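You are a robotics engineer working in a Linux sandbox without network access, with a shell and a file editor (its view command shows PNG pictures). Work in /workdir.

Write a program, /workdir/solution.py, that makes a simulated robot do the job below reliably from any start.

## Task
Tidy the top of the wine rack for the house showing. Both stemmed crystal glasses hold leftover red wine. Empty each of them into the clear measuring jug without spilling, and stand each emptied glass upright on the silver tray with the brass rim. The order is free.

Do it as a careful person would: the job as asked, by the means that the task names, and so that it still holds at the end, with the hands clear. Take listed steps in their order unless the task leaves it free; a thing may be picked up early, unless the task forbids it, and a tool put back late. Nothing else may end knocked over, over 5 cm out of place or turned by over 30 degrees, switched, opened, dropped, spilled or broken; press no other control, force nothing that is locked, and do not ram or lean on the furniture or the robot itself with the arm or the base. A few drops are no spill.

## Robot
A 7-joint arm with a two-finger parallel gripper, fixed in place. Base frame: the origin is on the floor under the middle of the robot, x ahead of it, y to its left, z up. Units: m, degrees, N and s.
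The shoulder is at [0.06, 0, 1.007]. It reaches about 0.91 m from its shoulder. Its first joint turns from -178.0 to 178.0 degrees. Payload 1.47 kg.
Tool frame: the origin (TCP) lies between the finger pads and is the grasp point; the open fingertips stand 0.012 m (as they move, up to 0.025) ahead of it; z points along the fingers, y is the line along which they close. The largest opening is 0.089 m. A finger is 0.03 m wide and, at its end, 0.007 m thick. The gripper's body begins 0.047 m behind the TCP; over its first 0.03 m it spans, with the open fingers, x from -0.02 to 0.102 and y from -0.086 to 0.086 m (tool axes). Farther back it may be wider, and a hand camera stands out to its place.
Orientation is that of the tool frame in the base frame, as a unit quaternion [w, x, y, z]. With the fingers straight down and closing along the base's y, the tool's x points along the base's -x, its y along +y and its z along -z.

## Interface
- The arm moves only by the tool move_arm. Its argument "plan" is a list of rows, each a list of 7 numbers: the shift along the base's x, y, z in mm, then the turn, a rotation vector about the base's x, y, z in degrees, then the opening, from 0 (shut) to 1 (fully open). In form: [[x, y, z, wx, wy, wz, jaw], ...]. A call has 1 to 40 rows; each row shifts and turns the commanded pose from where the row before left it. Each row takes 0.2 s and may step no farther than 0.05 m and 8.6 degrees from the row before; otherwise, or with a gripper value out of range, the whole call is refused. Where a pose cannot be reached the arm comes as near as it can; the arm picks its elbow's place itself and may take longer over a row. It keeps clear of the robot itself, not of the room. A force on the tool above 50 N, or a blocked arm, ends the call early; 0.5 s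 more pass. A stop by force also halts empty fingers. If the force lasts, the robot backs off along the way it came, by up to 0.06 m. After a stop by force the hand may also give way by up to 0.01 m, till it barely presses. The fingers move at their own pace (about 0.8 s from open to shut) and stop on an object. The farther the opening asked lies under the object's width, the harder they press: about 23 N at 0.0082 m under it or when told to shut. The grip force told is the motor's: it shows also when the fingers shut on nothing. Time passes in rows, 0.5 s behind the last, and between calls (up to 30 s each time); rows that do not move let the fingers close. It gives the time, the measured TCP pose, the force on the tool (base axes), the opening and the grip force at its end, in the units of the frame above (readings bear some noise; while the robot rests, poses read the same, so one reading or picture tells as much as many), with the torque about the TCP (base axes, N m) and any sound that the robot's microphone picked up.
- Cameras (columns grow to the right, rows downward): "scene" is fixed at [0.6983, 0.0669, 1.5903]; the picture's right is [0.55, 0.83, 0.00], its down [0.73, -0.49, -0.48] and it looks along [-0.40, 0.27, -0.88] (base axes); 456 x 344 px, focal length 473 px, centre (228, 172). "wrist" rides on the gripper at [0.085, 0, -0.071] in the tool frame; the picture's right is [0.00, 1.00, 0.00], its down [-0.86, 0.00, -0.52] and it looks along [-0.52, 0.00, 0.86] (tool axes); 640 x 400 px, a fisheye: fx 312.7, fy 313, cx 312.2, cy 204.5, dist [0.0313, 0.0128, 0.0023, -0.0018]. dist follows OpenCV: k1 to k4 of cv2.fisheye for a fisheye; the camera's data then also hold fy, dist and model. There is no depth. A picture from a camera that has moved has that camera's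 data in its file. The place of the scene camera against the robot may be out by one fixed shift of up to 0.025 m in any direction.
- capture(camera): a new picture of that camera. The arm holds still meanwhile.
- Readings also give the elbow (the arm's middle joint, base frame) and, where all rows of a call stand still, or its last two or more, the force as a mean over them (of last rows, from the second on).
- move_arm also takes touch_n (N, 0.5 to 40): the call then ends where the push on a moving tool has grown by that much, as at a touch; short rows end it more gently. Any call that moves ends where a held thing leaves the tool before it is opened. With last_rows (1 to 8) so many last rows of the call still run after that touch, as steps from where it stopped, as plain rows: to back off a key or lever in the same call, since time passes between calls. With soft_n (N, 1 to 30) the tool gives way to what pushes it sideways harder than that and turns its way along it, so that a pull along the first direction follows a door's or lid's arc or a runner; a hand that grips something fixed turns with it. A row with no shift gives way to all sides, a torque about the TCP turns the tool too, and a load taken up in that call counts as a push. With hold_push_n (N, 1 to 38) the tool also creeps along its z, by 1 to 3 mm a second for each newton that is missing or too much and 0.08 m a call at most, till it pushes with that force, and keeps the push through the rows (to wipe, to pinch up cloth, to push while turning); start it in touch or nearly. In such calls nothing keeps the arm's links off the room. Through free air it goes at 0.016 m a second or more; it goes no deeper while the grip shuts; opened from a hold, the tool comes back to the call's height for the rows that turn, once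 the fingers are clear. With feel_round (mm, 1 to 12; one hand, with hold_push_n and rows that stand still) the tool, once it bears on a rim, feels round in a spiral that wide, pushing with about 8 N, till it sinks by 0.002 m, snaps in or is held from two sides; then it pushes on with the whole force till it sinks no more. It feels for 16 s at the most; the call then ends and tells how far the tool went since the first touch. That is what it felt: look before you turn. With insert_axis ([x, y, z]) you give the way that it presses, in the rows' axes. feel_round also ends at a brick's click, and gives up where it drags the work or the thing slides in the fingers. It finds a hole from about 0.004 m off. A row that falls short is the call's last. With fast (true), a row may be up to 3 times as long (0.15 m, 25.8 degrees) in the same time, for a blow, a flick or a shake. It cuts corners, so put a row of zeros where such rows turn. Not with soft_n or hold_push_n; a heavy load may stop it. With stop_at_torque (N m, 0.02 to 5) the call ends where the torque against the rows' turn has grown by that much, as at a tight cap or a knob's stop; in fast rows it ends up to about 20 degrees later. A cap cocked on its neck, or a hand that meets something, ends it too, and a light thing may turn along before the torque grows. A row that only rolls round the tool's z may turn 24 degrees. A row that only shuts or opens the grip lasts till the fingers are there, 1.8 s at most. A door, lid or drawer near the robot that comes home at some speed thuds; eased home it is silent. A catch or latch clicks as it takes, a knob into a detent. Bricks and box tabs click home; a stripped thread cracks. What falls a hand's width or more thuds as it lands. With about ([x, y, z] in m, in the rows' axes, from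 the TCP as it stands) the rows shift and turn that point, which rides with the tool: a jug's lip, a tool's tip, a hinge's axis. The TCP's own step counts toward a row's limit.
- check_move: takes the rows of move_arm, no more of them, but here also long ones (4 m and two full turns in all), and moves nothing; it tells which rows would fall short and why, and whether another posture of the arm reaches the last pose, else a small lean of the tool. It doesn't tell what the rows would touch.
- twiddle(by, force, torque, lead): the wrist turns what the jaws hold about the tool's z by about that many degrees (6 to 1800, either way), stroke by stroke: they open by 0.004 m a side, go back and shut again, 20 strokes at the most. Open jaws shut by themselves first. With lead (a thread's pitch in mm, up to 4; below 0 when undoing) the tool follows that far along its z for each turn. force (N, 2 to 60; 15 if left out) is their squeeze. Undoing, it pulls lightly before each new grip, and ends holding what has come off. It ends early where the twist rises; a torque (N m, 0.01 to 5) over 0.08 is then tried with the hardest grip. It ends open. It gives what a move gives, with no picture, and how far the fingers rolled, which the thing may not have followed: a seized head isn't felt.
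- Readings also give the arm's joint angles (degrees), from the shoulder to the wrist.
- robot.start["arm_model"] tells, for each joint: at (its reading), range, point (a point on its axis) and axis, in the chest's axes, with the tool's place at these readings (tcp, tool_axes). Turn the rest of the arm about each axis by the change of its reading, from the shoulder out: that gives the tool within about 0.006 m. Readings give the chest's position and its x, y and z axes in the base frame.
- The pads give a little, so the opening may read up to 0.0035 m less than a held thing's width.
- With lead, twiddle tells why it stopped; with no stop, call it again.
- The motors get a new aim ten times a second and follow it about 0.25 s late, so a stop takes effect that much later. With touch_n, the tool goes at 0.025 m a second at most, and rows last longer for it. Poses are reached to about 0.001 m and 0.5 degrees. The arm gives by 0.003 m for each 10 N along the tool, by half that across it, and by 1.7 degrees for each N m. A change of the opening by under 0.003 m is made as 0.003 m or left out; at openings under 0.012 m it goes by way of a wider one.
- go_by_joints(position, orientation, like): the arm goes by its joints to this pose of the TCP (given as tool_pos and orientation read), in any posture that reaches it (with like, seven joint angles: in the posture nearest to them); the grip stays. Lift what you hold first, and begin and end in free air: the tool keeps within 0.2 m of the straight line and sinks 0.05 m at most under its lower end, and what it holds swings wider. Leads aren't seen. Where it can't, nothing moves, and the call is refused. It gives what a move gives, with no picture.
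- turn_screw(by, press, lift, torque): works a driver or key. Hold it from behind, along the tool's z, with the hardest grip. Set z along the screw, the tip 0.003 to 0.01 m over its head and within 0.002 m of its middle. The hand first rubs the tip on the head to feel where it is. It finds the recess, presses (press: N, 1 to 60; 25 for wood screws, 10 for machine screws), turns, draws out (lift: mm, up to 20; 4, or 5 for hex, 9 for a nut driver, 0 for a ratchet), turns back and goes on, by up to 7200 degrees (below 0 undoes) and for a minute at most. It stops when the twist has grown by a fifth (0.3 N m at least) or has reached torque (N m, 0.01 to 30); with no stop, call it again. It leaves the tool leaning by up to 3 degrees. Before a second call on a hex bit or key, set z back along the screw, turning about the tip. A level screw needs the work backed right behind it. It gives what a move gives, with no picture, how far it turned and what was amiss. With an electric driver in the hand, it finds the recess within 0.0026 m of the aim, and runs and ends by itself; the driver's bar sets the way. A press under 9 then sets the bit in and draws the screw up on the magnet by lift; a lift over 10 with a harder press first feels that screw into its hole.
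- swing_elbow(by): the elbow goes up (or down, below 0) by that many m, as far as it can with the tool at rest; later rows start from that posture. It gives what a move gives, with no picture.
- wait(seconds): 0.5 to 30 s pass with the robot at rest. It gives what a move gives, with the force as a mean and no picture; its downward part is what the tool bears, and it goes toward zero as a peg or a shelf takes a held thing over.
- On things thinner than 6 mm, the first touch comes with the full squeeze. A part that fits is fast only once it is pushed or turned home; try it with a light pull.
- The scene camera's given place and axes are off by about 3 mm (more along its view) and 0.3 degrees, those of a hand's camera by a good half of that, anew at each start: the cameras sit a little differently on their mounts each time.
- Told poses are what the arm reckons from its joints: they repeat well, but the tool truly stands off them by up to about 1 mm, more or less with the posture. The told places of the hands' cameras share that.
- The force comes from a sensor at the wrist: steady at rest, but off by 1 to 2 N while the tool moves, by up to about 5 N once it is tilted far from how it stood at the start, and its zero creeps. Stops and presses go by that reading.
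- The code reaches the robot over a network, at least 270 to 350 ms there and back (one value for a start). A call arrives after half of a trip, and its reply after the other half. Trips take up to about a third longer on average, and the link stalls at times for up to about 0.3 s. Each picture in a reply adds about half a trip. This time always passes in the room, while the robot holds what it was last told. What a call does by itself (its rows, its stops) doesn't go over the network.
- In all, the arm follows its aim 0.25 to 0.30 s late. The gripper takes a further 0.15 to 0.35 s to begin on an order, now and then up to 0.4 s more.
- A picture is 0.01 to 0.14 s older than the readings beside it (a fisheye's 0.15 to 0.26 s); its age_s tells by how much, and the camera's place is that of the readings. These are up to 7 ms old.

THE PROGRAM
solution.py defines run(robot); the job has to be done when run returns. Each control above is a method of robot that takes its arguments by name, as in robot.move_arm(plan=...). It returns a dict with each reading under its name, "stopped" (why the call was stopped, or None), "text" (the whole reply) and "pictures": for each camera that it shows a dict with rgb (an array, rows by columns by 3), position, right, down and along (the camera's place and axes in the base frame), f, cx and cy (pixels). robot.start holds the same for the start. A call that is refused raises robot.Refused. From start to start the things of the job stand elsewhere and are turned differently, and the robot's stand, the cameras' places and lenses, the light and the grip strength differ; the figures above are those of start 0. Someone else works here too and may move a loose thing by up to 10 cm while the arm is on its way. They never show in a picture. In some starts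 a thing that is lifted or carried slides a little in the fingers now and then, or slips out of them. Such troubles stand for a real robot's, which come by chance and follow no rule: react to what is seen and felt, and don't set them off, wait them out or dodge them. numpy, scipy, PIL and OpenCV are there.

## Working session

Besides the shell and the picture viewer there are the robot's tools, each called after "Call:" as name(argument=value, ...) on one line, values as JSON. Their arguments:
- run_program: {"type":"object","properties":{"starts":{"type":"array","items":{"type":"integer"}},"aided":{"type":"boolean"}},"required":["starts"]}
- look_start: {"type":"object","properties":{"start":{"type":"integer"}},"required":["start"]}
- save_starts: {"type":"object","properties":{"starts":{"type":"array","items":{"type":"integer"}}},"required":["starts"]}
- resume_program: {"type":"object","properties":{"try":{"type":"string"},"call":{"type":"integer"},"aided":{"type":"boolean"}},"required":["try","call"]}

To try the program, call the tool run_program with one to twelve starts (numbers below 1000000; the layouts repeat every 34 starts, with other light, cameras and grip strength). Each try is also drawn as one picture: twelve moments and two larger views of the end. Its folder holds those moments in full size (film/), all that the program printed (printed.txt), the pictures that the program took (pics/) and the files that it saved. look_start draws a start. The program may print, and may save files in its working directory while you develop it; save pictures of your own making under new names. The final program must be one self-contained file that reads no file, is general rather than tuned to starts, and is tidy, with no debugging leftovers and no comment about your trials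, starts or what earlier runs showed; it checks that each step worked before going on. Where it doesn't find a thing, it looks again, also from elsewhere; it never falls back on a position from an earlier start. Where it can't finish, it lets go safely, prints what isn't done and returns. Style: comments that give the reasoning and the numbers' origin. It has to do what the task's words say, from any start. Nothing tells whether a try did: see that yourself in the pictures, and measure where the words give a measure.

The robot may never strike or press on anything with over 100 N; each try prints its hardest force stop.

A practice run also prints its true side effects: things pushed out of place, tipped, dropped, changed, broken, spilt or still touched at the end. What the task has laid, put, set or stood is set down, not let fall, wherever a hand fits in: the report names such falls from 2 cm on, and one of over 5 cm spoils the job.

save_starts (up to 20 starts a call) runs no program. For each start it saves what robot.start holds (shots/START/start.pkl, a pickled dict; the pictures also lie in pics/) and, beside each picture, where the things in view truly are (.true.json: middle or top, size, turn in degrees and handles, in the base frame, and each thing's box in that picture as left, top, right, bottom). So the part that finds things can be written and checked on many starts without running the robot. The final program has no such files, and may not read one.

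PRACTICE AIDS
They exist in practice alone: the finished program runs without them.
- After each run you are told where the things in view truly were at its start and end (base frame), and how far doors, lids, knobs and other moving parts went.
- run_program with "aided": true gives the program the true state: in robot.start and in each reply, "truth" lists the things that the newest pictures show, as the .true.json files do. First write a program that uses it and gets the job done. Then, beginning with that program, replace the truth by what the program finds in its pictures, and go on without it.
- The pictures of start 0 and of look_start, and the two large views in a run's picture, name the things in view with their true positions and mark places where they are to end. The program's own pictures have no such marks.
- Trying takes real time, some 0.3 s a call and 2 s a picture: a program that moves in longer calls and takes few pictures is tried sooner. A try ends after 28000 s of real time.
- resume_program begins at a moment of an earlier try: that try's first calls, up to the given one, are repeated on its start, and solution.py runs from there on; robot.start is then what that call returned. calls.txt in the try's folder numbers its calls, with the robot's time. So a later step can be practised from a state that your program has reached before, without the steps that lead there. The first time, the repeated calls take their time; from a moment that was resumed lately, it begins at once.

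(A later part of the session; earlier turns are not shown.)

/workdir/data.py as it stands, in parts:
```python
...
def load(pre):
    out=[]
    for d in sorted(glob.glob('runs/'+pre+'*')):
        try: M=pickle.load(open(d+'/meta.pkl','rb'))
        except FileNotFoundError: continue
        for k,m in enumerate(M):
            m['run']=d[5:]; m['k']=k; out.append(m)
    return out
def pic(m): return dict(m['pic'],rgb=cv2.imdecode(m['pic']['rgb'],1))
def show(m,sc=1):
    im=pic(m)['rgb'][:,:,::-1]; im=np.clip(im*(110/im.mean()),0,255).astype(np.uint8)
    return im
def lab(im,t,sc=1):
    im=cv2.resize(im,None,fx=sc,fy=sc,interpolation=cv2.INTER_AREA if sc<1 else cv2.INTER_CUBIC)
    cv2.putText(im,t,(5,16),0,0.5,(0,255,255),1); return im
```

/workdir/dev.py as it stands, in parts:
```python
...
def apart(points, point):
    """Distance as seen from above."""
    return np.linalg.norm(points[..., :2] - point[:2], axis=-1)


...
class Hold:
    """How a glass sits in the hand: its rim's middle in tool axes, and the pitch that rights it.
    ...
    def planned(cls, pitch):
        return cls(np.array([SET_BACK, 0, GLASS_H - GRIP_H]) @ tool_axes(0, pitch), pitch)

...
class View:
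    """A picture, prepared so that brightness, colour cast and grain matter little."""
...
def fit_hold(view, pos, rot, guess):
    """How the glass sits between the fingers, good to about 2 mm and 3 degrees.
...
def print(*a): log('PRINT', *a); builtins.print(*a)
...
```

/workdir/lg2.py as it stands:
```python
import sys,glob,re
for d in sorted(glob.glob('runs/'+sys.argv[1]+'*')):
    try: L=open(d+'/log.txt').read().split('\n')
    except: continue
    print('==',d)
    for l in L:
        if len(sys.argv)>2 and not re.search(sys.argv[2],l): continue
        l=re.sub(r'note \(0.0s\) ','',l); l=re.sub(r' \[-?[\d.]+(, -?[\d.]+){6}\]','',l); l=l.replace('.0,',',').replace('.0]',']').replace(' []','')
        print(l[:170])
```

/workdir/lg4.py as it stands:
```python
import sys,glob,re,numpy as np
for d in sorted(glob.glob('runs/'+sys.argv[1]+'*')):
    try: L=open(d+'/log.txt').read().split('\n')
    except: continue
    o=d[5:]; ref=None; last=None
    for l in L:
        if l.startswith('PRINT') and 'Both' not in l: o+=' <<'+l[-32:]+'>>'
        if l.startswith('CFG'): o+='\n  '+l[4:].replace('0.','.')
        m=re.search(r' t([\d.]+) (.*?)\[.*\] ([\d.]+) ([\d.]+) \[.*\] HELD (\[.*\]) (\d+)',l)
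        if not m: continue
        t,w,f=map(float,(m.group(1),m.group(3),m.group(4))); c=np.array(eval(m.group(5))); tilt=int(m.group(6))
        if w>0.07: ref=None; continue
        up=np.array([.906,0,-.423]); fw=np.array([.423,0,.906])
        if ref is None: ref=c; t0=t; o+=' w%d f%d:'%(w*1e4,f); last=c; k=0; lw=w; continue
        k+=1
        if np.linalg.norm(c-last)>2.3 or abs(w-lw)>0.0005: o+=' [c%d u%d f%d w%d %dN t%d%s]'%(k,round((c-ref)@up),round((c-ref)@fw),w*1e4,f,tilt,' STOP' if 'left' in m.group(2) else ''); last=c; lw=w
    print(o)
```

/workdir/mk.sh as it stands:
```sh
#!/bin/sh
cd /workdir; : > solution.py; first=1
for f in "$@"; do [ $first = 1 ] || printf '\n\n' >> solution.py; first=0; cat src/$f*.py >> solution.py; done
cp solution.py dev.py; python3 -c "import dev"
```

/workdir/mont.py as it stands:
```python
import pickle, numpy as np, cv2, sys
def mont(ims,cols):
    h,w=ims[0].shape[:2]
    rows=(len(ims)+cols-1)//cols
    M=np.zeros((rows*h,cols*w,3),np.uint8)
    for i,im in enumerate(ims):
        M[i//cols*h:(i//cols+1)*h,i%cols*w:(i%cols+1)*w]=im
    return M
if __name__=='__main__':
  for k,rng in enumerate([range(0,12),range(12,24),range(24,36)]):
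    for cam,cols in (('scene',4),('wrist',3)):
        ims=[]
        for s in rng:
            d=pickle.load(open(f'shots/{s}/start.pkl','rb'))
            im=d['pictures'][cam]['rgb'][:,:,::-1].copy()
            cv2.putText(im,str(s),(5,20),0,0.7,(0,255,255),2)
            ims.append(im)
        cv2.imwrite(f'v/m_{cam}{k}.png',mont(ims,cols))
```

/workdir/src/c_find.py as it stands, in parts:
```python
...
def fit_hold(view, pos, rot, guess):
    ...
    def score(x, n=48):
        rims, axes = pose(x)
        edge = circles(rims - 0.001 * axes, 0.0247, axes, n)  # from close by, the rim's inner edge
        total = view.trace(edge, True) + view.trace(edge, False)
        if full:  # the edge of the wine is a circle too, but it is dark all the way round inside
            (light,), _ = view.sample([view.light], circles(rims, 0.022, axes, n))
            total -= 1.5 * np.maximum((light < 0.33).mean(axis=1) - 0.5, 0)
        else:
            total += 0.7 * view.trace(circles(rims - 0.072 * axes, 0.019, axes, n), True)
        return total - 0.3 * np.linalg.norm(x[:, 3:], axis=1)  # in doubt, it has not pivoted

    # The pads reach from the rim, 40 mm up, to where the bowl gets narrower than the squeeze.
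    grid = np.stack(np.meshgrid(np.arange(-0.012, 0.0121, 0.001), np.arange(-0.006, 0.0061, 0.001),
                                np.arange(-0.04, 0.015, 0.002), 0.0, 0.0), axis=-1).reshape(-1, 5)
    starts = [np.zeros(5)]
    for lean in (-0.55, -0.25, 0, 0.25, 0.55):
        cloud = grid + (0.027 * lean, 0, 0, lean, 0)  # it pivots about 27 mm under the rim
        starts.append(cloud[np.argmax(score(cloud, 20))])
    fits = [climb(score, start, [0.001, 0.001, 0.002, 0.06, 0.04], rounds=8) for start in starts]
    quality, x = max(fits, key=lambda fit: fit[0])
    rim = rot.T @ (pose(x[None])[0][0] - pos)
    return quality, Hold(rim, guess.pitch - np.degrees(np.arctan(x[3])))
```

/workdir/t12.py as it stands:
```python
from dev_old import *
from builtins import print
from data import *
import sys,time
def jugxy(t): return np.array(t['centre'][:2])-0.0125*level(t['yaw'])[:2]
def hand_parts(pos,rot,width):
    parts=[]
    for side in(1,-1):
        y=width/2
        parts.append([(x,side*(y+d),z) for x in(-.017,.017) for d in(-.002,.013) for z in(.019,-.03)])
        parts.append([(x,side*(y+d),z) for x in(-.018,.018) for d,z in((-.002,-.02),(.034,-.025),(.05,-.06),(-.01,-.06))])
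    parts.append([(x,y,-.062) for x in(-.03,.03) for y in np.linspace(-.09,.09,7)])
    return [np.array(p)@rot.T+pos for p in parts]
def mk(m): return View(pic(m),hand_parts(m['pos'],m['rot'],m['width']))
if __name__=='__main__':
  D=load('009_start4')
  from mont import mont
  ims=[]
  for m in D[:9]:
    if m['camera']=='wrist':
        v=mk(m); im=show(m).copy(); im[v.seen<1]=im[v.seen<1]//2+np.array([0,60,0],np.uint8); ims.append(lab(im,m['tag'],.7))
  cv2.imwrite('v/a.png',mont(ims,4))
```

View /workdir/v/a.png

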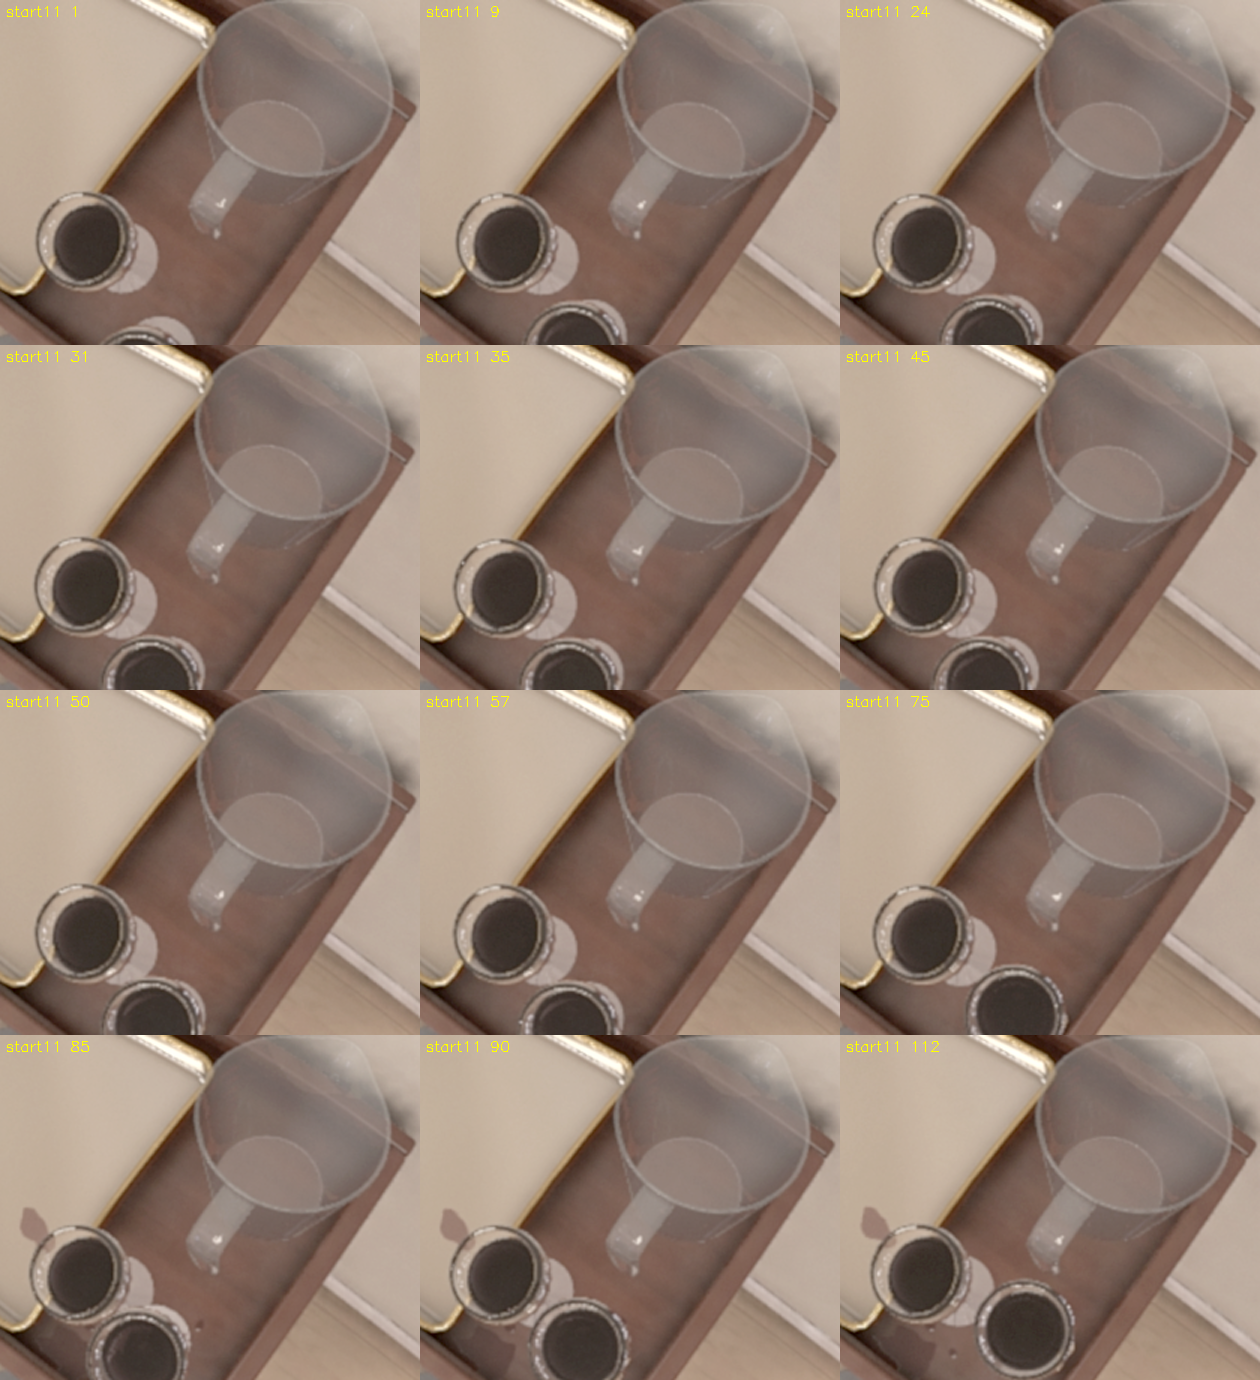

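```bash
cd /workdir && cat data.py; cat t21.py | head -50
```

```text
import glob,pickle,cv2,numpy as np
def load(pre):
    out=[]
    for d in sorted(glob.glob('runs/'+pre+'*')):
        try: M=pickle.load(open(d+'/meta.pkl','rb'))
        except FileNotFoundError: continue
        for k,m in enumerate(M):
            m['run']=d[5:]; m['k']=k; out.append(m)
    return out
def pic(m): return dict(m['pic'],rgb=cv2.imdecode(m['pic']['rgb'],1))
def show(m,sc=1):
    im=pic(m)['rgb'][:,:,::-1]; im=np.clip(im*(110/im.mean()),0,255).astype(np.uint8)
    return im
def lab(im,t,sc=1):
    im=cv2.resize(im,None,fx=sc,fy=sc,interpolation=cv2.INTER_AREA if sc<1 else cv2.INTER_CUBIC)
    cv2.putText(im,t,(5,16),0,0.5,(0,255,255),1); return im
from t12 import *
from multiprocessing import Pool
D=load('006')+load('008')+load('009')+load('010')
def job(run):
    o=run; ref=None
    for m in D:
        if m['run']!=run or m['tag'] not in('around','raised','lifted','prepour','poured','emptied','overtray','lowtray') or m['width']<0.03: continue
        t=min([t for t in m['truth'] if 'glass' in t['name']],key=lambda t:np.linalg.norm(np.array(t['centre'])-m['pos']))
        true=m['rot'].T@(np.array(t['centre'])-m['pos'])
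        if m['tag']=='around':
            ax=m['rot'].T@UP; h0=Hold(true-0.069*ax,ax); o+='\n   '
        h,q=fit_held(View(pic(m)),m['pos'],m['rot'],h0,m['tag'] in('poured','emptied','overtray','lowtray'))
        e=h.foot+0.069*h.axis-true
        if m['tag']=='around': ref=(h.foot+0.137*h.axis)-(h0.foot+0.137*h0.axis)
        tilt=np.degrees(np.arccos((m['rot']@h.axis)[2]))
        o+=' %s q%.2f e%.0f t%.0f/%d|'%(m['tag'][:3],q,1e3*np.linalg.norm(e-ref),tilt,t['tilt'])
    return o
if __name__=='__main__':
    cv2.setNumThreads(1)
    for o in Pool(2).map(job,sorted({m['run'] for m in D})): print(o)
```

```bash
cd /workdir && cat > t31.py <<'EOF'
# in-hand fit against truth
import sys,pickle
from dev import *
import dev
from builtins import print
from data import *
from multiprocessing import Pool
def held(m):
    g=[t for t in m['truth'] if 'glass' in t['name']]
    if not g: return None
    t=min(g,key=lambda t:apart(np.array(t['centre']),m['pos']))
    c=np.array(t['centre'])-m['pos']
    return (m['rot'].T@c,t['tilt']) if np.linalg.norm(c)<0.085 and c[2]<0.02 and (m['tag']!='take' or c[2]>-0.06) else None
def items(pre,every=1):
    return [m for m in load(pre) if m['tag'] in('take','look_at_glass') and held(m)][::every]
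def job(m):
    true,tilt=held(m); p0=Hold.planned(25)
    q,h=dev.fit_hold(View(pic(m)),m['pos'],m['rot'],p0)
    e=h.foot+0.069*h.axis-true
    return m['run'],m['k'],m['tag'][:4],q,e*1e3,h.pitch-25,(h.grip_h-p0.grip_h)*1e3,tilt,(true-(p0.foot+0.069*p0.axis))*1e3
if __name__=='__main__':
    cv2.setNumThreads(1)
    R=Pool(2).map(job,items(sys.argv[1],int(sys.argv[2])))
    for run in sorted({r[0] for r in R}):
        r=[x for x in R if x[0]==run]; E=np.array([x[4] for x in r]); med=np.median(E,0); d=np.linalg.norm((E-med)[:,[0,2]],axis=1)
        print(run,len(r),'bias',med.round(1),'err50/90/max',np.percentile(d,[50,90,100]).round(1),'q',np.percentile([x[3] for x in r],[0,50]).round(2),'piv',np.percentile([x[5] for x in r],[5,50,95]).round(1))
        for x,dd in zip(r,d):
            if dd>5 and len(sys.argv)>3: print('    ',x[1],x[2],'q%.2f'%x[3],(x[4]-med).round(),'piv%.0f dh%.0f tilt%d'%x[5:8],x[8].round())
EOF
time python3 t31.py 018 2 v
```

```text
018_start0 48 bias [-0.4 -1.9 -5.8] err50/90/max [0.5 1.  1.9] q [1.48 1.56] piv [-1.6 -0.8  0.2]
018_start1 48 bias [ 2.9 -0.6  0.8] err50/90/max [1.1 2.6 6.7] q [1.31 1.54] piv [0.1 1.9 3.7]
     106 look q1.49 [-1. -7. -7.] piv-2 dh2 tilt7 [-6.  5.  2.]
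018_start11 36 bias [ 0.3 -3.3 -5.3] err50/90/max [0.7 1.3 2. ] q [1.56 1.66] piv [-2.5 -1.2 -0.5]
018_start2 44 bias [ 1.3 -1.2 -2.3] err50/90/max [ 0.6  1.5 11.6] q [1.43 1.55] piv [-1.4 -0.6  0.3]
     110 take q1.51 [11. -0.  3.] piv10 dh-10 tilt0 [-0.  1. -0.]
018_start22 49 bias [ 1.7 -0.3 -2.9] err50/90/max [0.6 1.3 2.1] q [1.69 1.76] piv [-2.1 -1.2 -0.5]
018_start6 52 bias [-1.   1.  -4.8] err50/90/max [0.6 1.1 1.8] q [1.5  1.64] piv [-2.  -1.2 -0.3]
real	3m4.741s
user	5m8.017s
sys	0m6.071s
```

```bash
cd /workdir && python3 - <<'EOF'
s=open('/workdir/src/c_find.py').read()
s=s.replace('''        return total - 0.3 * np.linalg.norm(x[:, 3:], axis=1)  # in doubt, it has not pivoted

    # The pads reach from the rim, 40 mm up, to where the bowl gets narrower than the squeeze.
''','''        # In doubt it has not pivoted, and nothing pulls it upwards.
        return total - 0.3 * np.linalg.norm(x[:, 3:], axis=1) - 50 * np.maximum(x[:, 2] - 0.004, 0)

    # It can sink by 40 mm before its rim has left the pads.
''').replace("np.arange(-0.04, 0.015, 0.002)","np.arange(-0.04, 0.007, 0.002)")
open('/workdir/src/c_find.py','w').write(s)
EOF
./mk.sh a_ b_ c_ d_ e_ f_ z_ && cat > t32.py <<'EOF'
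from t31 import *
for m in load('018'):
    if (m['run'],m['k']) in [('018_start2',110),('018_start2',114),('018_start11',33),('018_start1',106)] or (m['tag']=='look_at_glass' and held(m) and held(m)[0][0]<-0.05):
        r=job(m); print(r[:3],'q%.2f'%r[3],r[4].round(),'piv%.0f dh%.0f tilt%d'%r[5:8],r[8].round())
EOF
python3 t32.py
```

```text
('018_start0', 105, 'look') q1.62 [ 2. -4. -8.] piv-1 dh25 tilt2 [-24.   2.  20.]
('018_start0', 125, 'look') q1.64 [ 1. -2. -8.] piv-2 dh22 tilt1 [-22.   1.  15.]
('018_start0', 135, 'look') q1.66 [ 1. -1. -7.] piv-1 dh17 tilt1 [-18.   1.  11.]
('018_start1', 68, 'look') q1.40 [ 5. -2.  5.] piv6 dh26 tilt1 [-26.   1.   9.]
('018_start1', 106, 'look') q1.49 [ 2. -7. -6.] piv-2 dh2 tilt7 [-6.  5.  2.]
('018_start1', 133, 'look') q1.31 [ 1. -6. -1.] piv3 dh17 tilt8 [-20.   6.   3.]
('018_start11', 33, 'take') q1.67 [ 1. -3. -5.] piv-1 dh-3 tilt0 [ 0.  3. -1.]
('018_start11', 43, 'look') q1.68 [ 1. -3. -7.] piv-2 dh15 tilt1 [-16.   0.  11.]
('018_start11', 88, 'look') q1.57 [  1. -11.  -6.] piv2 dh29 tilt9 [-26.   7.  19.]
('018_start11', 120, 'look') q1.59 [ 1. -0. -9.] piv1 dh29 tilt4 [-24.  -1.  28.]
('018_start2', 24, 'look') q1.69 [ 2. -0. -4.] piv-1 dh20 tilt0 [-21.  -1.  12.]
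('018_start2', 110, 'take') q1.45 [ 2. -1. -2.] piv-0 dh-2 tilt0 [-0.  1. -0.]
('018_start2', 114, 'take') q1.46 [ 2. -1. -2.] piv-0 dh-2 tilt0 [-0.  2.  1.]
('018_start22', 9, 'look') q1.42 [11. -3. -4.] piv1 dh22 tilt3 [-25.   2.  26.]
('018_start22', 61, 'look') q1.75 [ 3. -2. -5.] piv-2 dh19 tilt1 [-22.   2.   9.]
('018_start22', 98, 'look') q1.74 [ 2. -0. -4.] piv-2 dh14 tilt0 [-17.   0.   6.]
```

Call:
run_program(starts=[11,17,23,24,25,26,27,28,29,30,31,32], aided=true)

```text
start 11: the program ran to its end; ended at 494 s after 177 calls; force stops 0; side effects: crystal glass tipped; spilled 9 ml or g; crystal glass was dropped, not set down; something was spilt; picture: runs/019_start11/film.png
truly, at the start (base frame, m): crystal wine glass middle [0.499, 0.194, 0.804], turned 135.0 degrees; measuring jug middle [0.612, 0.343, 0.807], turned -135.0 degrees; brass-rimmed tray top [0.378, 0.477, 0.74], turned 135.0 degrees; crystal wine glass middle [0.479, 0.281, 0.804], turned 152.0 degrees
truly, at the end (base frame, m): crystal wine glass middle [0.294, 0.496, 0.808], turned 149.0 degrees; measuring jug middle [0.615, 0.347, 0.807], turned -138.0 degrees; brass-rimmed tray top [0.378, 0.477, 0.74], turned 135.0 degrees; crystal wine glass middle [0.494, 0.399, 0.77], turned 17.0 degrees; brass-rimmed tray middle [0.378, 0.477, 0.75], turned 135.0 degrees
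Starting the step afresh: the glass has slid in the fingers
Starting the step afresh: the glass has slid in the fingers
Starting the step afresh: a move was cut short: stopped in row 10: the held thing left the tool; the commanded pose is now the measured one
Starting the step afresh: the glass is no longer in the hand
Starting the step afresh: the jug was not found
Starting the step afresh: the jug was not found
Starting the step afresh: the jug was not found
Starting the step afresh: the jug was not found
Starting the step afresh: the jug was not found
Starting the step afresh: the jug was not found
Starting the step afresh: the jug was not found
Starting the step afresh: the jug was not found
Starting the step afresh: the jug was not found
Not done. At the last look: glasses still to do: 1; glasses not found upright: 0.

start 17: the program ran to its end; ended at 166 s after 60 calls; force stops 0; side effects: none; picture: runs/019_start17/film.png
truly, at the start (base frame, m): crystal wine glass middle [0.525, 0.216, 0.804], turned -26.0 degrees; measuring jug middle [0.576, 0.374, 0.807], turned 132.0 degrees; brass-rimmed tray top [0.334, 0.522, 0.74], turned 135.0 degrees; crystal wine glass middle [0.435, 0.326, 0.804], turned 152.0 degrees
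truly, at the end (base frame, m): crystal wine glass middle [0.251, 0.526, 0.808], turned 34.0 degrees; measuring jug middle [0.576, 0.374, 0.807], turned 132.0 degrees; brass-rimmed tray top [0.334, 0.522, 0.74], turned 135.0 degrees; crystal wine glass middle [0.336, 0.44, 0.808], turned -179.0 degrees
Both glasses are empty and stand on the tray.

start 23: the program ran to its end; ended at 204 s after 76 calls; force stops 0; side effects: none; picture: runs/019_start23/film.png
truly, at the start (base frame, m): crystal wine glass middle [0.553, 0.168, 0.804], turned -105.0 degrees; measuring jug middle [0.639, 0.316, 0.807], turned -135.0 degrees; brass-rimmed tray top [0.405, 0.45, 0.74], turned 135.0 degrees; crystal wine glass middle [0.506, 0.255, 0.804], turned 152.0 degrees
truly, at the end (base frame, m): crystal wine glass middle [0.323, 0.455, 0.808], turned -84.0 degrees; measuring jug middle [0.639, 0.316, 0.807], turned -135.0 degrees; brass-rimmed tray top [0.405, 0.45, 0.74], turned 135.0 degrees; crystal wine glass middle [0.409, 0.369, 0.808], turned 175.0 degrees; brass-rimmed tray middle [0.405, 0.45, 0.75], turned 135.0 degrees
Starting the step afresh: the glass has slid in the fingers
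Both glasses are empty and stand on the tray.

start 24: the program ran to its end; ended at 172 s after 60 calls; force stops 0; side effects: none; picture: runs/019_start24/film.png
truly, at the start (base frame, m): crystal wine glass middle [0.494, 0.187, 0.804], turned -178.0 degrees; measuring jug middle [0.572, 0.348, 0.807], turned 127.0 degrees; brass-rimmed tray top [0.304, 0.481, 0.74], turned 135.0 degrees; crystal wine glass middle [0.405, 0.285, 0.804], turned 152.0 degrees
truly, at the end (base frame, m): crystal wine glass middle [0.214, 0.489, 0.808], turned -128.0 degrees; measuring jug middle [0.572, 0.348, 0.807], turned 127.0 degrees; brass-rimmed tray top [0.304, 0.481, 0.74], turned 135.0 degrees; crystal wine glass middle [0.336, 0.526, 0.808], turned 149.0 degrees
Both glasses are empty and stand on the tray.

start 25: the program ran to its end; ended at 170 s after 60 calls; force stops 0; side effects: none; picture: runs/019_start25/film.png
truly, at the start (base frame, m): crystal wine glass middle [0.598, 0.183, 0.804], turned 107.0 degrees; measuring jug middle [0.673, 0.32, 0.807], turned -135.0 degrees; brass-rimmed tray top [0.44, 0.454, 0.74], turned 135.0 degrees; crystal wine glass middle [0.541, 0.258, 0.804], turned 152.0 degrees
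truly, at the end (base frame, m): crystal wine glass middle [0.356, 0.459, 0.808], turned 130.0 degrees; measuring jug middle [0.673, 0.32, 0.807], turned -135.0 degrees; brass-rimmed tray top [0.44, 0.454, 0.74], turned 135.0 degrees; crystal wine glass middle [0.449, 0.375, 0.808], turned -170.0 degrees
Both glasses are empty and stand on the tray.

start 26: the program ran to its end; ended at 169 s after 60 calls; force stops 0; side effects: none; picture: runs/019_start26/film.png
truly, at the start (base frame, m): crystal wine glass middle [0.531, 0.244, 0.804], turned 56.0 degrees; measuring jug middle [0.641, 0.358, 0.807], turned -135.0 degrees; brass-rimmed tray top [0.371, 0.556, 0.74], turned 135.0 degrees; crystal wine glass middle [0.467, 0.322, 0.804], turned -45.0 degrees
truly, at the end (base frame, m): crystal wine glass middle [0.287, 0.559, 0.808], turned 97.0 degrees; measuring jug middle [0.641, 0.358, 0.807], turned -135.0 degrees; brass-rimmed tray top [0.371, 0.556, 0.74], turned 135.0 degrees; crystal wine glass middle [0.373, 0.476, 0.808], turned -18.0 degrees
Both glasses are empty and stand on the tray.

start 27: the program ran to its end; ended at 166 s after 60 calls; force stops 0; side effects: none; picture: runs/019_start27/film.png
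truly, at the start (base frame, m): crystal wine glass middle [0.498, 0.202, 0.804], turned 147.0 degrees; measuring jug middle [0.599, 0.387, 0.807], turned -135.0 degrees; brass-rimmed tray top [0.366, 0.521, 0.74], turned 135.0 degrees; crystal wine glass middle [0.467, 0.325, 0.804], turned 152.0 degrees
truly, at the end (base frame, m): crystal wine glass middle [0.282, 0.525, 0.808], turned -162.0 degrees; measuring jug middle [0.599, 0.387, 0.807], turned -135.0 degrees; brass-rimmed tray top [0.366, 0.521, 0.74], turned 135.0 degrees; crystal wine glass middle [0.365, 0.441, 0.808], turned -175.0 degrees
Both glasses are empty and stand on the tray.

start 28: the program ran to its end; ended at 233 s after 87 calls; force stops 0; side effects: none; picture: runs/019_start28/film.png
truly, at the start (base frame, m): crystal wine glass middle [0.597, 0.174, 0.804], turned -175.0 degrees; measuring jug middle [0.669, 0.316, 0.807], turned -135.0 degrees; brass-rimmed tray top [0.436, 0.45, 0.74], turned 135.0 degrees; crystal wine glass middle [0.537, 0.254, 0.804], turned 152.0 degrees
truly, at the end (base frame, m): crystal wine glass middle [0.349, 0.449, 0.808], turned -143.0 degrees; measuring jug middle [0.707, 0.286, 0.807], turned -135.0 degrees; brass-rimmed tray top [0.436, 0.45, 0.74], turned 135.0 degrees; crystal wine glass middle [0.473, 0.487, 0.808], turned 173.0 degrees
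Starting the step afresh: the jug no longer stands where it was seen
Both glasses are empty and stand on the tray.

start 29: the program ran to its end; ended at 172 s after 60 calls; force stops 0; side effects: none; picture: runs/019_start29/film.png
truly, at the start (base frame, m): crystal wine glass middle [0.59, 0.204, 0.804], turned 66.0 degrees; measuring jug middle [0.682, 0.365, 0.807], turned -140.0 degrees; brass-rimmed tray top [0.402, 0.525, 0.74], turned 135.0 degrees; crystal wine glass middle [0.503, 0.329, 0.804], turned 152.0 degrees
truly, at the end (base frame, m): crystal wine glass middle [0.319, 0.529, 0.808], turned 123.0 degrees; measuring jug middle [0.682, 0.365, 0.807], turned -140.0 degrees; brass-rimmed tray top [0.402, 0.525, 0.74], turned 135.0 degrees; crystal wine glass middle [0.44, 0.565, 0.808], turned 176.0 degrees
Both glasses are empty and stand on the tray.

start 30: the program ran to its end; ended at 169 s after 60 calls; force stops 0; side effects: none; picture: runs/019_start30/film.png
truly, at the start (base frame, m): crystal wine glass middle [0.55, 0.159, 0.804], turned 137.0 degrees; measuring jug middle [0.645, 0.31, 0.807], turned -135.0 degrees; brass-rimmed tray top [0.412, 0.444, 0.74], turned 135.0 degrees; crystal wine glass middle [0.513, 0.248, 0.804], turned 152.0 degrees
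truly, at the end (base frame, m): crystal wine glass middle [0.331, 0.448, 0.808], turned 163.0 degrees; measuring jug middle [0.645, 0.31, 0.807], turned -135.0 degrees; brass-rimmed tray top [0.412, 0.444, 0.74], turned 135.0 degrees; crystal wine glass middle [0.415, 0.362, 0.808], turned -156.0 degrees; brass-rimmed tray middle [0.412, 0.444, 0.75], turned 135.0 degrees
Both glasses are empty and stand on the tray.

start 31: the program ran to its end; ended at 169 s after 60 calls; force stops 0; side effects: none; picture: runs/019_start31/film.png
truly, at the start (base frame, m): crystal wine glass middle [0.537, 0.156, 0.804], turned 135.0 degrees; measuring jug middle [0.65, 0.305, 0.807], turned -135.0 degrees; brass-rimmed tray top [0.416, 0.439, 0.74], turned 135.0 degrees; crystal wine glass middle [0.518, 0.243, 0.804], turned 152.0 degrees
truly, at the end (base frame, m): crystal wine glass middle [0.342, 0.449, 0.808], turned 160.0 degrees; measuring jug middle [0.65, 0.305, 0.807], turned -135.0 degrees; brass-rimmed tray top [0.416, 0.439, 0.74], turned 135.0 degrees; crystal wine glass middle [0.429, 0.372, 0.808], turned -178.0 degrees; brass-rimmed tray middle [0.416, 0.439, 0.75], turned 135.0 degrees
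Both glasses are empty and stand on the tray.

start 32: the program ran to its end; ended at 165 s after 60 calls; force stops 0; side effects: none; picture: runs/019_start32/film.png
truly, at the start (base frame, m): crystal wine glass middle [0.537, 0.156, 0.804], turned 135.0 degrees; measuring jug middle [0.65, 0.305, 0.807], turned -135.0 degrees; brass-rimmed tray top [0.416, 0.439, 0.74], turned 135.0 degrees; crystal wine glass middle [0.518, 0.243, 0.804], turned 152.0 degrees
truly, at the end (base frame, m): crystal wine glass middle [0.334, 0.442, 0.808], turned 160.0 degrees; measuring jug middle [0.65, 0.305, 0.807], turned -135.0 degrees; brass-rimmed tray top [0.416, 0.439, 0.74], turned 135.0 degrees; crystal wine glass middle [0.423, 0.354, 0.808], turned -157.0 degrees; brass-rimmed tray middle [0.416, 0.439, 0.75], turned 135.0 degrees
Both glasses are empty and stand on the tray.
```

```bash
cd /workdir && python3 lg4.py 019 | grep -v ':$' | cut -c1-420; python3 lg2.py 019_start11 | grep -v 'here_and\|changed\|find_t\|find_r' | sed -n '50,112p' | cut -c1-150
```

```text
019_start11 w592 f24: [c1 u-38 f16 w565 11N t3] [c2 u-38 f23 w531 12N t3] <<he glass has slid in the fingers>> w605 f27: [c1 u-6 f2 w596 24N t2] [c2 u-10 f2 w588 23N t7] [c3 u-13 f3 w588 23N t18] <<he glass has slid in the fingers>> w592 f25: [c4 u-3 f3 w588 24N t108] [c5 u-7 f3 w588 24N t9] w605 f26: <<ded pose is now the measured one>> <<e glass is no longer in the hand>> <<ep afresh: the jug was not found>> <<ep a
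019_start25 w605 f27: w605 f27: [c4 u-2 f-1 w601 27N t112] [c6 u-1 f0 w589 24N t5]
019_start27 w604 f27: w604 f26: [c2 u-1 f0 w600 25N t2] [c4 u-1 f2 w593 23N t118]
019_start29 w592 f24: w592 f25: [c4 u0 f1 w592 25N t116] [c5 u0 f-1 w592 25N t0]
019_start31 w602 f25: [c4 u1 f0 w592 23N t116] [c5 u0 f1 w589 23N t2] [c8 u-3 f1 w589 23N t6] w605 f26: [c4 u0 f2 w602 24N t113] [c5 u-1 f2 w592 23N t5] [c6 u-8 f2 w582 27N t8]
plan_places (0.1s) 37 [0.2947, 0.4835, 0.74] 119.0916
  t97.5  [0.4958, 0.1998, 0.9069] [-0.5, 0.3, -1.2] 0.0588 23.9 HELD [-42, 6, 33] 7
PIC 13 look_at_glass HELD [-42, 6, 33] 7
fit_hold (1.1s) 1.5667 rim [-8, -5.2, 9.6] dh 11.2 dpitch -1.7
  t100.9  [0.4949, 0.1997, 0.8911] [-0.7, 0, -1.4] 0.0588 23.6 HELD [-42, 6, 33] 7
  t107.5  [0.4953, 0.2001, 0.8592] [-0.1, 0.3, 0.3] 0.0817 0.0 HELD [-44, 13, 34] 2
  t111.2  [0.4951, 0.1996, 1.0153] [-0.9, 0.3, 0.3] 0.0817 0.0
  t114.3  [0.3816, 0.2664, 1.1157] [-0.7, 0, 0.2] 0.0817 0.1
PIC 14 survey ('cry', [0.506, 0.217, 0.804], 0) ('mea', [0.612, 0.343, 0.807], 0) ('cry', [0.479, 0.282, 0.804], 0)
  t117.9  [0.5468, 0.1991, 1.0364] [-0.4, -0.1, 0.5] 0.0817 0.1
PIC 15 survey ('cry', [0.506, 0.217, 0.804], 0) ('mea', [0.612, 0.343, 0.807], 0) ('cry', [0.479, 0.282, 0.804], 0)
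plan_grasps (0.2s) 45 [0.5023, 0.2171, 0.735] 101.1187 25
  t126.1  [0.5084, 0.1842, 0.9298] [-0.6, 0.1, 0.5] 0.0817 0.1
PIC 16 take ('cry', [0.506, 0.217, 0.804], 0) ('mea', [0.612, 0.343, 0.807], 0) ('cry', [0.479, 0.282, 0.804], 0)
  t128.7  [0.5042, 0.2105, 0.9196] [-0.7, 0.2, 0.5] 0.0817 0.1
  t133.3  [0.5045, 0.2108, 0.8455] [-0.7, 0.2, 0.4] 0.0817 0.1 HELD [-35, 3, 23] 0
PIC 17 take HELD [-35, 3, 23] 0
fit_hold (1.0s) 1.6029 rim [1.1, 0.5, -2.3] dh -2.0 dpitch -0.8
  t137.0  [0.5048, 0.2106, 0.8459] [0.6, 0.1, 1.8] 0.0592 25.9 HELD [-35, 2, 23] 1
plan_ease (0.0s) [0, 0, 0]
  t140.9  [0.504, 0.211, 0.8843] [-0.8, 0.2, -1.4] 0.0592 25.8 HELD [-35, 1, 23] 2
PIC 18 look_at_glass HELD [-35, 1, 23] 2
fit_hold (1.1s) 1.6745 rim [0.3, -3.4, 0.7] dh -0.0 dpitch -0.2
  t146.0  [0.5035, 0.2113, 1.0159] [-0.6, 0.5, -1.7] 0.0592 26.3 HELD [-35, 1, 22] 2
PIC 19 look_at_glass HELD [-36, 1, 23] 2
fit_hold (1.1s) 1.7329 rim [-0, -3.3, 0.9] dh 0.4 dpitch -0.2
wine_left (0.0s) True
plan_pours (0.6s) 3 62.2796
  t153.2  [0.5264, 0.3684, 1.0168] [-0.4, -0.1, -1.3] 0.0592 25.7 HELD [-35, 1, 23] 23
PIC 20 look_at_glass HELD [-35, 1, 24] 23
fit_hold (1.1s) 1.7075 rim [1.7, -2.5, 0.7] dh -1.3 dpitch -1.1
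  t162.2  [0.5932, 0.3546, 0.9649] [-0.6, 0.4, -0.9] 0.0588 24.5 HELD [-36, 6, 27] 108
  t166.9  [0.5252, 0.3691, 1.0144] [-0.7, 0.3, -0.6] 0.0588 24.7 HELD [-40, 5, 29] 9
PIC 21 look_at_glass HELD [-40, 6, 29] 9
fit_hold (1.2s) 1.9849 rim [-8.4, -3.6, 0.7] dh 8.0 dpitch 7.5
wine_left (0.0s) False
plan_places (0.2s) 43 [0.2927, 0.4828, 0.74] 134.2535
  t176.4  [0.2947, 0.4806, 0.9082] [-0.3, 0.4, -0.9] 0.0588 24.9 HELD [-40, 6, 29] 8
PIC 22 look_at_glass HELD [-40, 6, 29] 8
fit_hold (1.4s) 1.7721 rim [-6.4, -4.9, 0.6] dh 6.1 dpitch -1.2
  t180.2  [0.2943, 0.4811, 0.8913] [0, 0.6, -1.1] 0.0588 25.0 HELD [-41, 6, 30] 9
  t186.7  [0.2946, 0.482, 0.8608] [-0.3, 0.5, 0.4] 0.0823 0.0 HELD [-43, 9, 32] 0
  t190.4  [0.295, 0.4816, 1.0155] [-0.1, 0.5, 0.3] 0.0823 0.1
  t193.6  [0.3809, 0.2669, 1.1159] [-0.4, 0.1, 0.3] 0.0823 0.0
PIC 23 survey ('cry', [0.294, 0.496, 0.808], 0) ('mea', [0.612, 0.343, 0.807], 0) ('cry', [0.479, 0.282, 0.804], 0)
  t197.2  [0.5444, 0.1977, 1.0358] [-0.2, 0.2, 0.6] 0.0823 0.1
PIC 24 survey ('cry', [0.294, 0.496, 0.808], 0) ('mea', [0.612, 0.343, 0.807], 0) ('cry', [0.479, 0.282, 0.804], 0)
plan_grasps (0.2s) 30 [0.4743, 0.2822, 0.735] 64.2368 25
  t205.5  [0.4592, 0.2521, 0.9304] [-0.5, 0.5, 0.5] 0.0823 0.0
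PIC 25 take ('cry', [0.294, 0.496, 0.808], 0) ('mea', [0.612, 0.343, 0.807], 0) ('cry', [0.479, 0.282, 0.804], 0)
  t208.4  [0.4728, 0.2792, 0.9202] [-0.7, 0.3, 0.4] 0.0823 0.2
  t213.1  [0.4743, 0.2796, 0.8449] [-0.4, 0.3, 0.7] 0.0823 0.1 HELD [-35, 3, 21] 0
PIC 26 take HELD [-35, 3, 21] 0
fit_hold (1.0s) 1.7593 rim [0.4, 2.1, -3.8] dh -1.9 dpitch 0.1
  t216.8  [0.4745, 0.2794, 0.8454] [0.7, -0.4, 2.3] 0.0605 26.4 HELD [-35, 2, 21] 2
plan_ease (0.0s) [0.005, 0, 0]
  t220.9  [0.4783, 0.2787, 0.884] [-0.7, 0.5, -1.4] 0.0605 26.1 HELD [-34, 2, 21] 2
PIC 27 look_at_glass HELD [-35, 2, 22] 2
fit_hold (1.1s) 1.7465 rim [0.9, -4.1, 0.6] dh -0.6 dpitch -0.4
  t225.3 stopped in row 10: the held thing left the tool; t [0.4776, 0.2791, 1.001] [-0.7, 0.3, 0.5] 0.0504 0.1 [('heard', 'thud')]
PRINT Starting the step afresh: a move was cut short: stopped in row 10: the held thing left the tool; the commanded pose is now the measured one
PRINT Starting the step afresh: the glass is no longer in the hand
  t227.4  [0.4776, 0.279, 1.0011] [-0.5, 0.2, 0.4] 0.0823 0.1
```

```bash
cd /workdir && cat > t33.py <<'EOF'
import sys
from dev import *
from builtins import print
from data import *
from mont import mont
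D=[m for m in load(sys.argv[1]) if m['run']==sys.argv[1]]
cv2.imwrite('v/a.png',mont([lab(show(D[int(k)]),k,0.9) for k in sys.argv[2:]],2))
EOF
python3 t33.py 019_start11 28 29 30 31;  python3 lg2.py 019_start11 | sed -n '/thud/,$p' | grep -v ' t[0-9]' | head -20 | cut -c1-150
```

```text
PRINT Starting the step afresh: a move was cut short: stopped in row 10: the held thing left the tool; the commanded pose is now the measured one
PRINT Starting the step afresh: the glass is no longer in the hand
PIC 28 survey ('cry', [0.294, 0.496, 0.808], 0) ('mea', [0.615, 0.347, 0.807], 0) ('cry', [0.494, 0.399, 0.77], 90)
find_tray (0.5s) 0.3124 [0.376, 0.48, 0] 135.0
find_rack (0.4s) 0.1456 [0.414, 0.454, 0] 135.0
PIC 29 survey ('cry', [0.294, 0.496, 0.808], 0) ('mea', [0.615, 0.347, 0.807], 0) ('cry', [0.494, 0.399, 0.77], 90)
find_things (3.0s) [0.6224, 0.356, 0.735] [220, 224] [0.291, 0.4978, 0.74] False
PIC 30 survey ('cry', [0.294, 0.496, 0.808], 0) ('mea', [0.615, 0.347, 0.807], 0) ('cry', [0.494, 0.399, 0.77], 90)
find_things (3.0s) [0.6223, 0.3558, 0.735] [220, 224] [0.292, 0.4973, 0.74] False
PIC 31 survey ('cry', [0.294, 0.496, 0.808], 0) ('mea', [0.615, 0.347, 0.807], 0) ('cry', [0.494, 0.399, 0.77], 90)
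find_things (3.0s) [0.6229, 0.3565, 0.735] [220, 224] [0.291, 0.4973, 0.74] False
PIC 32 survey ('cry', [0.294, 0.496, 0.808], 0) ('mea', [0.615, 0.347, 0.807], 0) ('cry', [0.494, 0.399, 0.77], 90)
find_things (3.1s) [0.6229, 0.3565, 0.735] [220, 224] [0.2897, 0.4977, 0.74] False
find_things (3.6s) None [220, 224]
PRINT Starting the step afresh: the jug was not found
PIC 33 survey ('cry', [0.294, 0.496, 0.808], 0) ('mea', [0.615, 0.347, 0.807], 0) ('cry', [0.494, 0.399, 0.77], 90)
find_tray (0.5s) 0.3068 [0.376, 0.48, 0] 135.0
find_rack (0.4s) 0.1477 [0.414, 0.454, 0] 135.0
PIC 34 survey ('cry', [0.294, 0.496, 0.808], 0) ('mea', [0.615, 0.347, 0.807], 0) ('cry', [0.494, 0.399, 0.77], 90)
find_things (2.9s) [0.6222, 0.3563, 0.735] [116, 220, 224] [0.2913, 0.4954, 0.74] False
```

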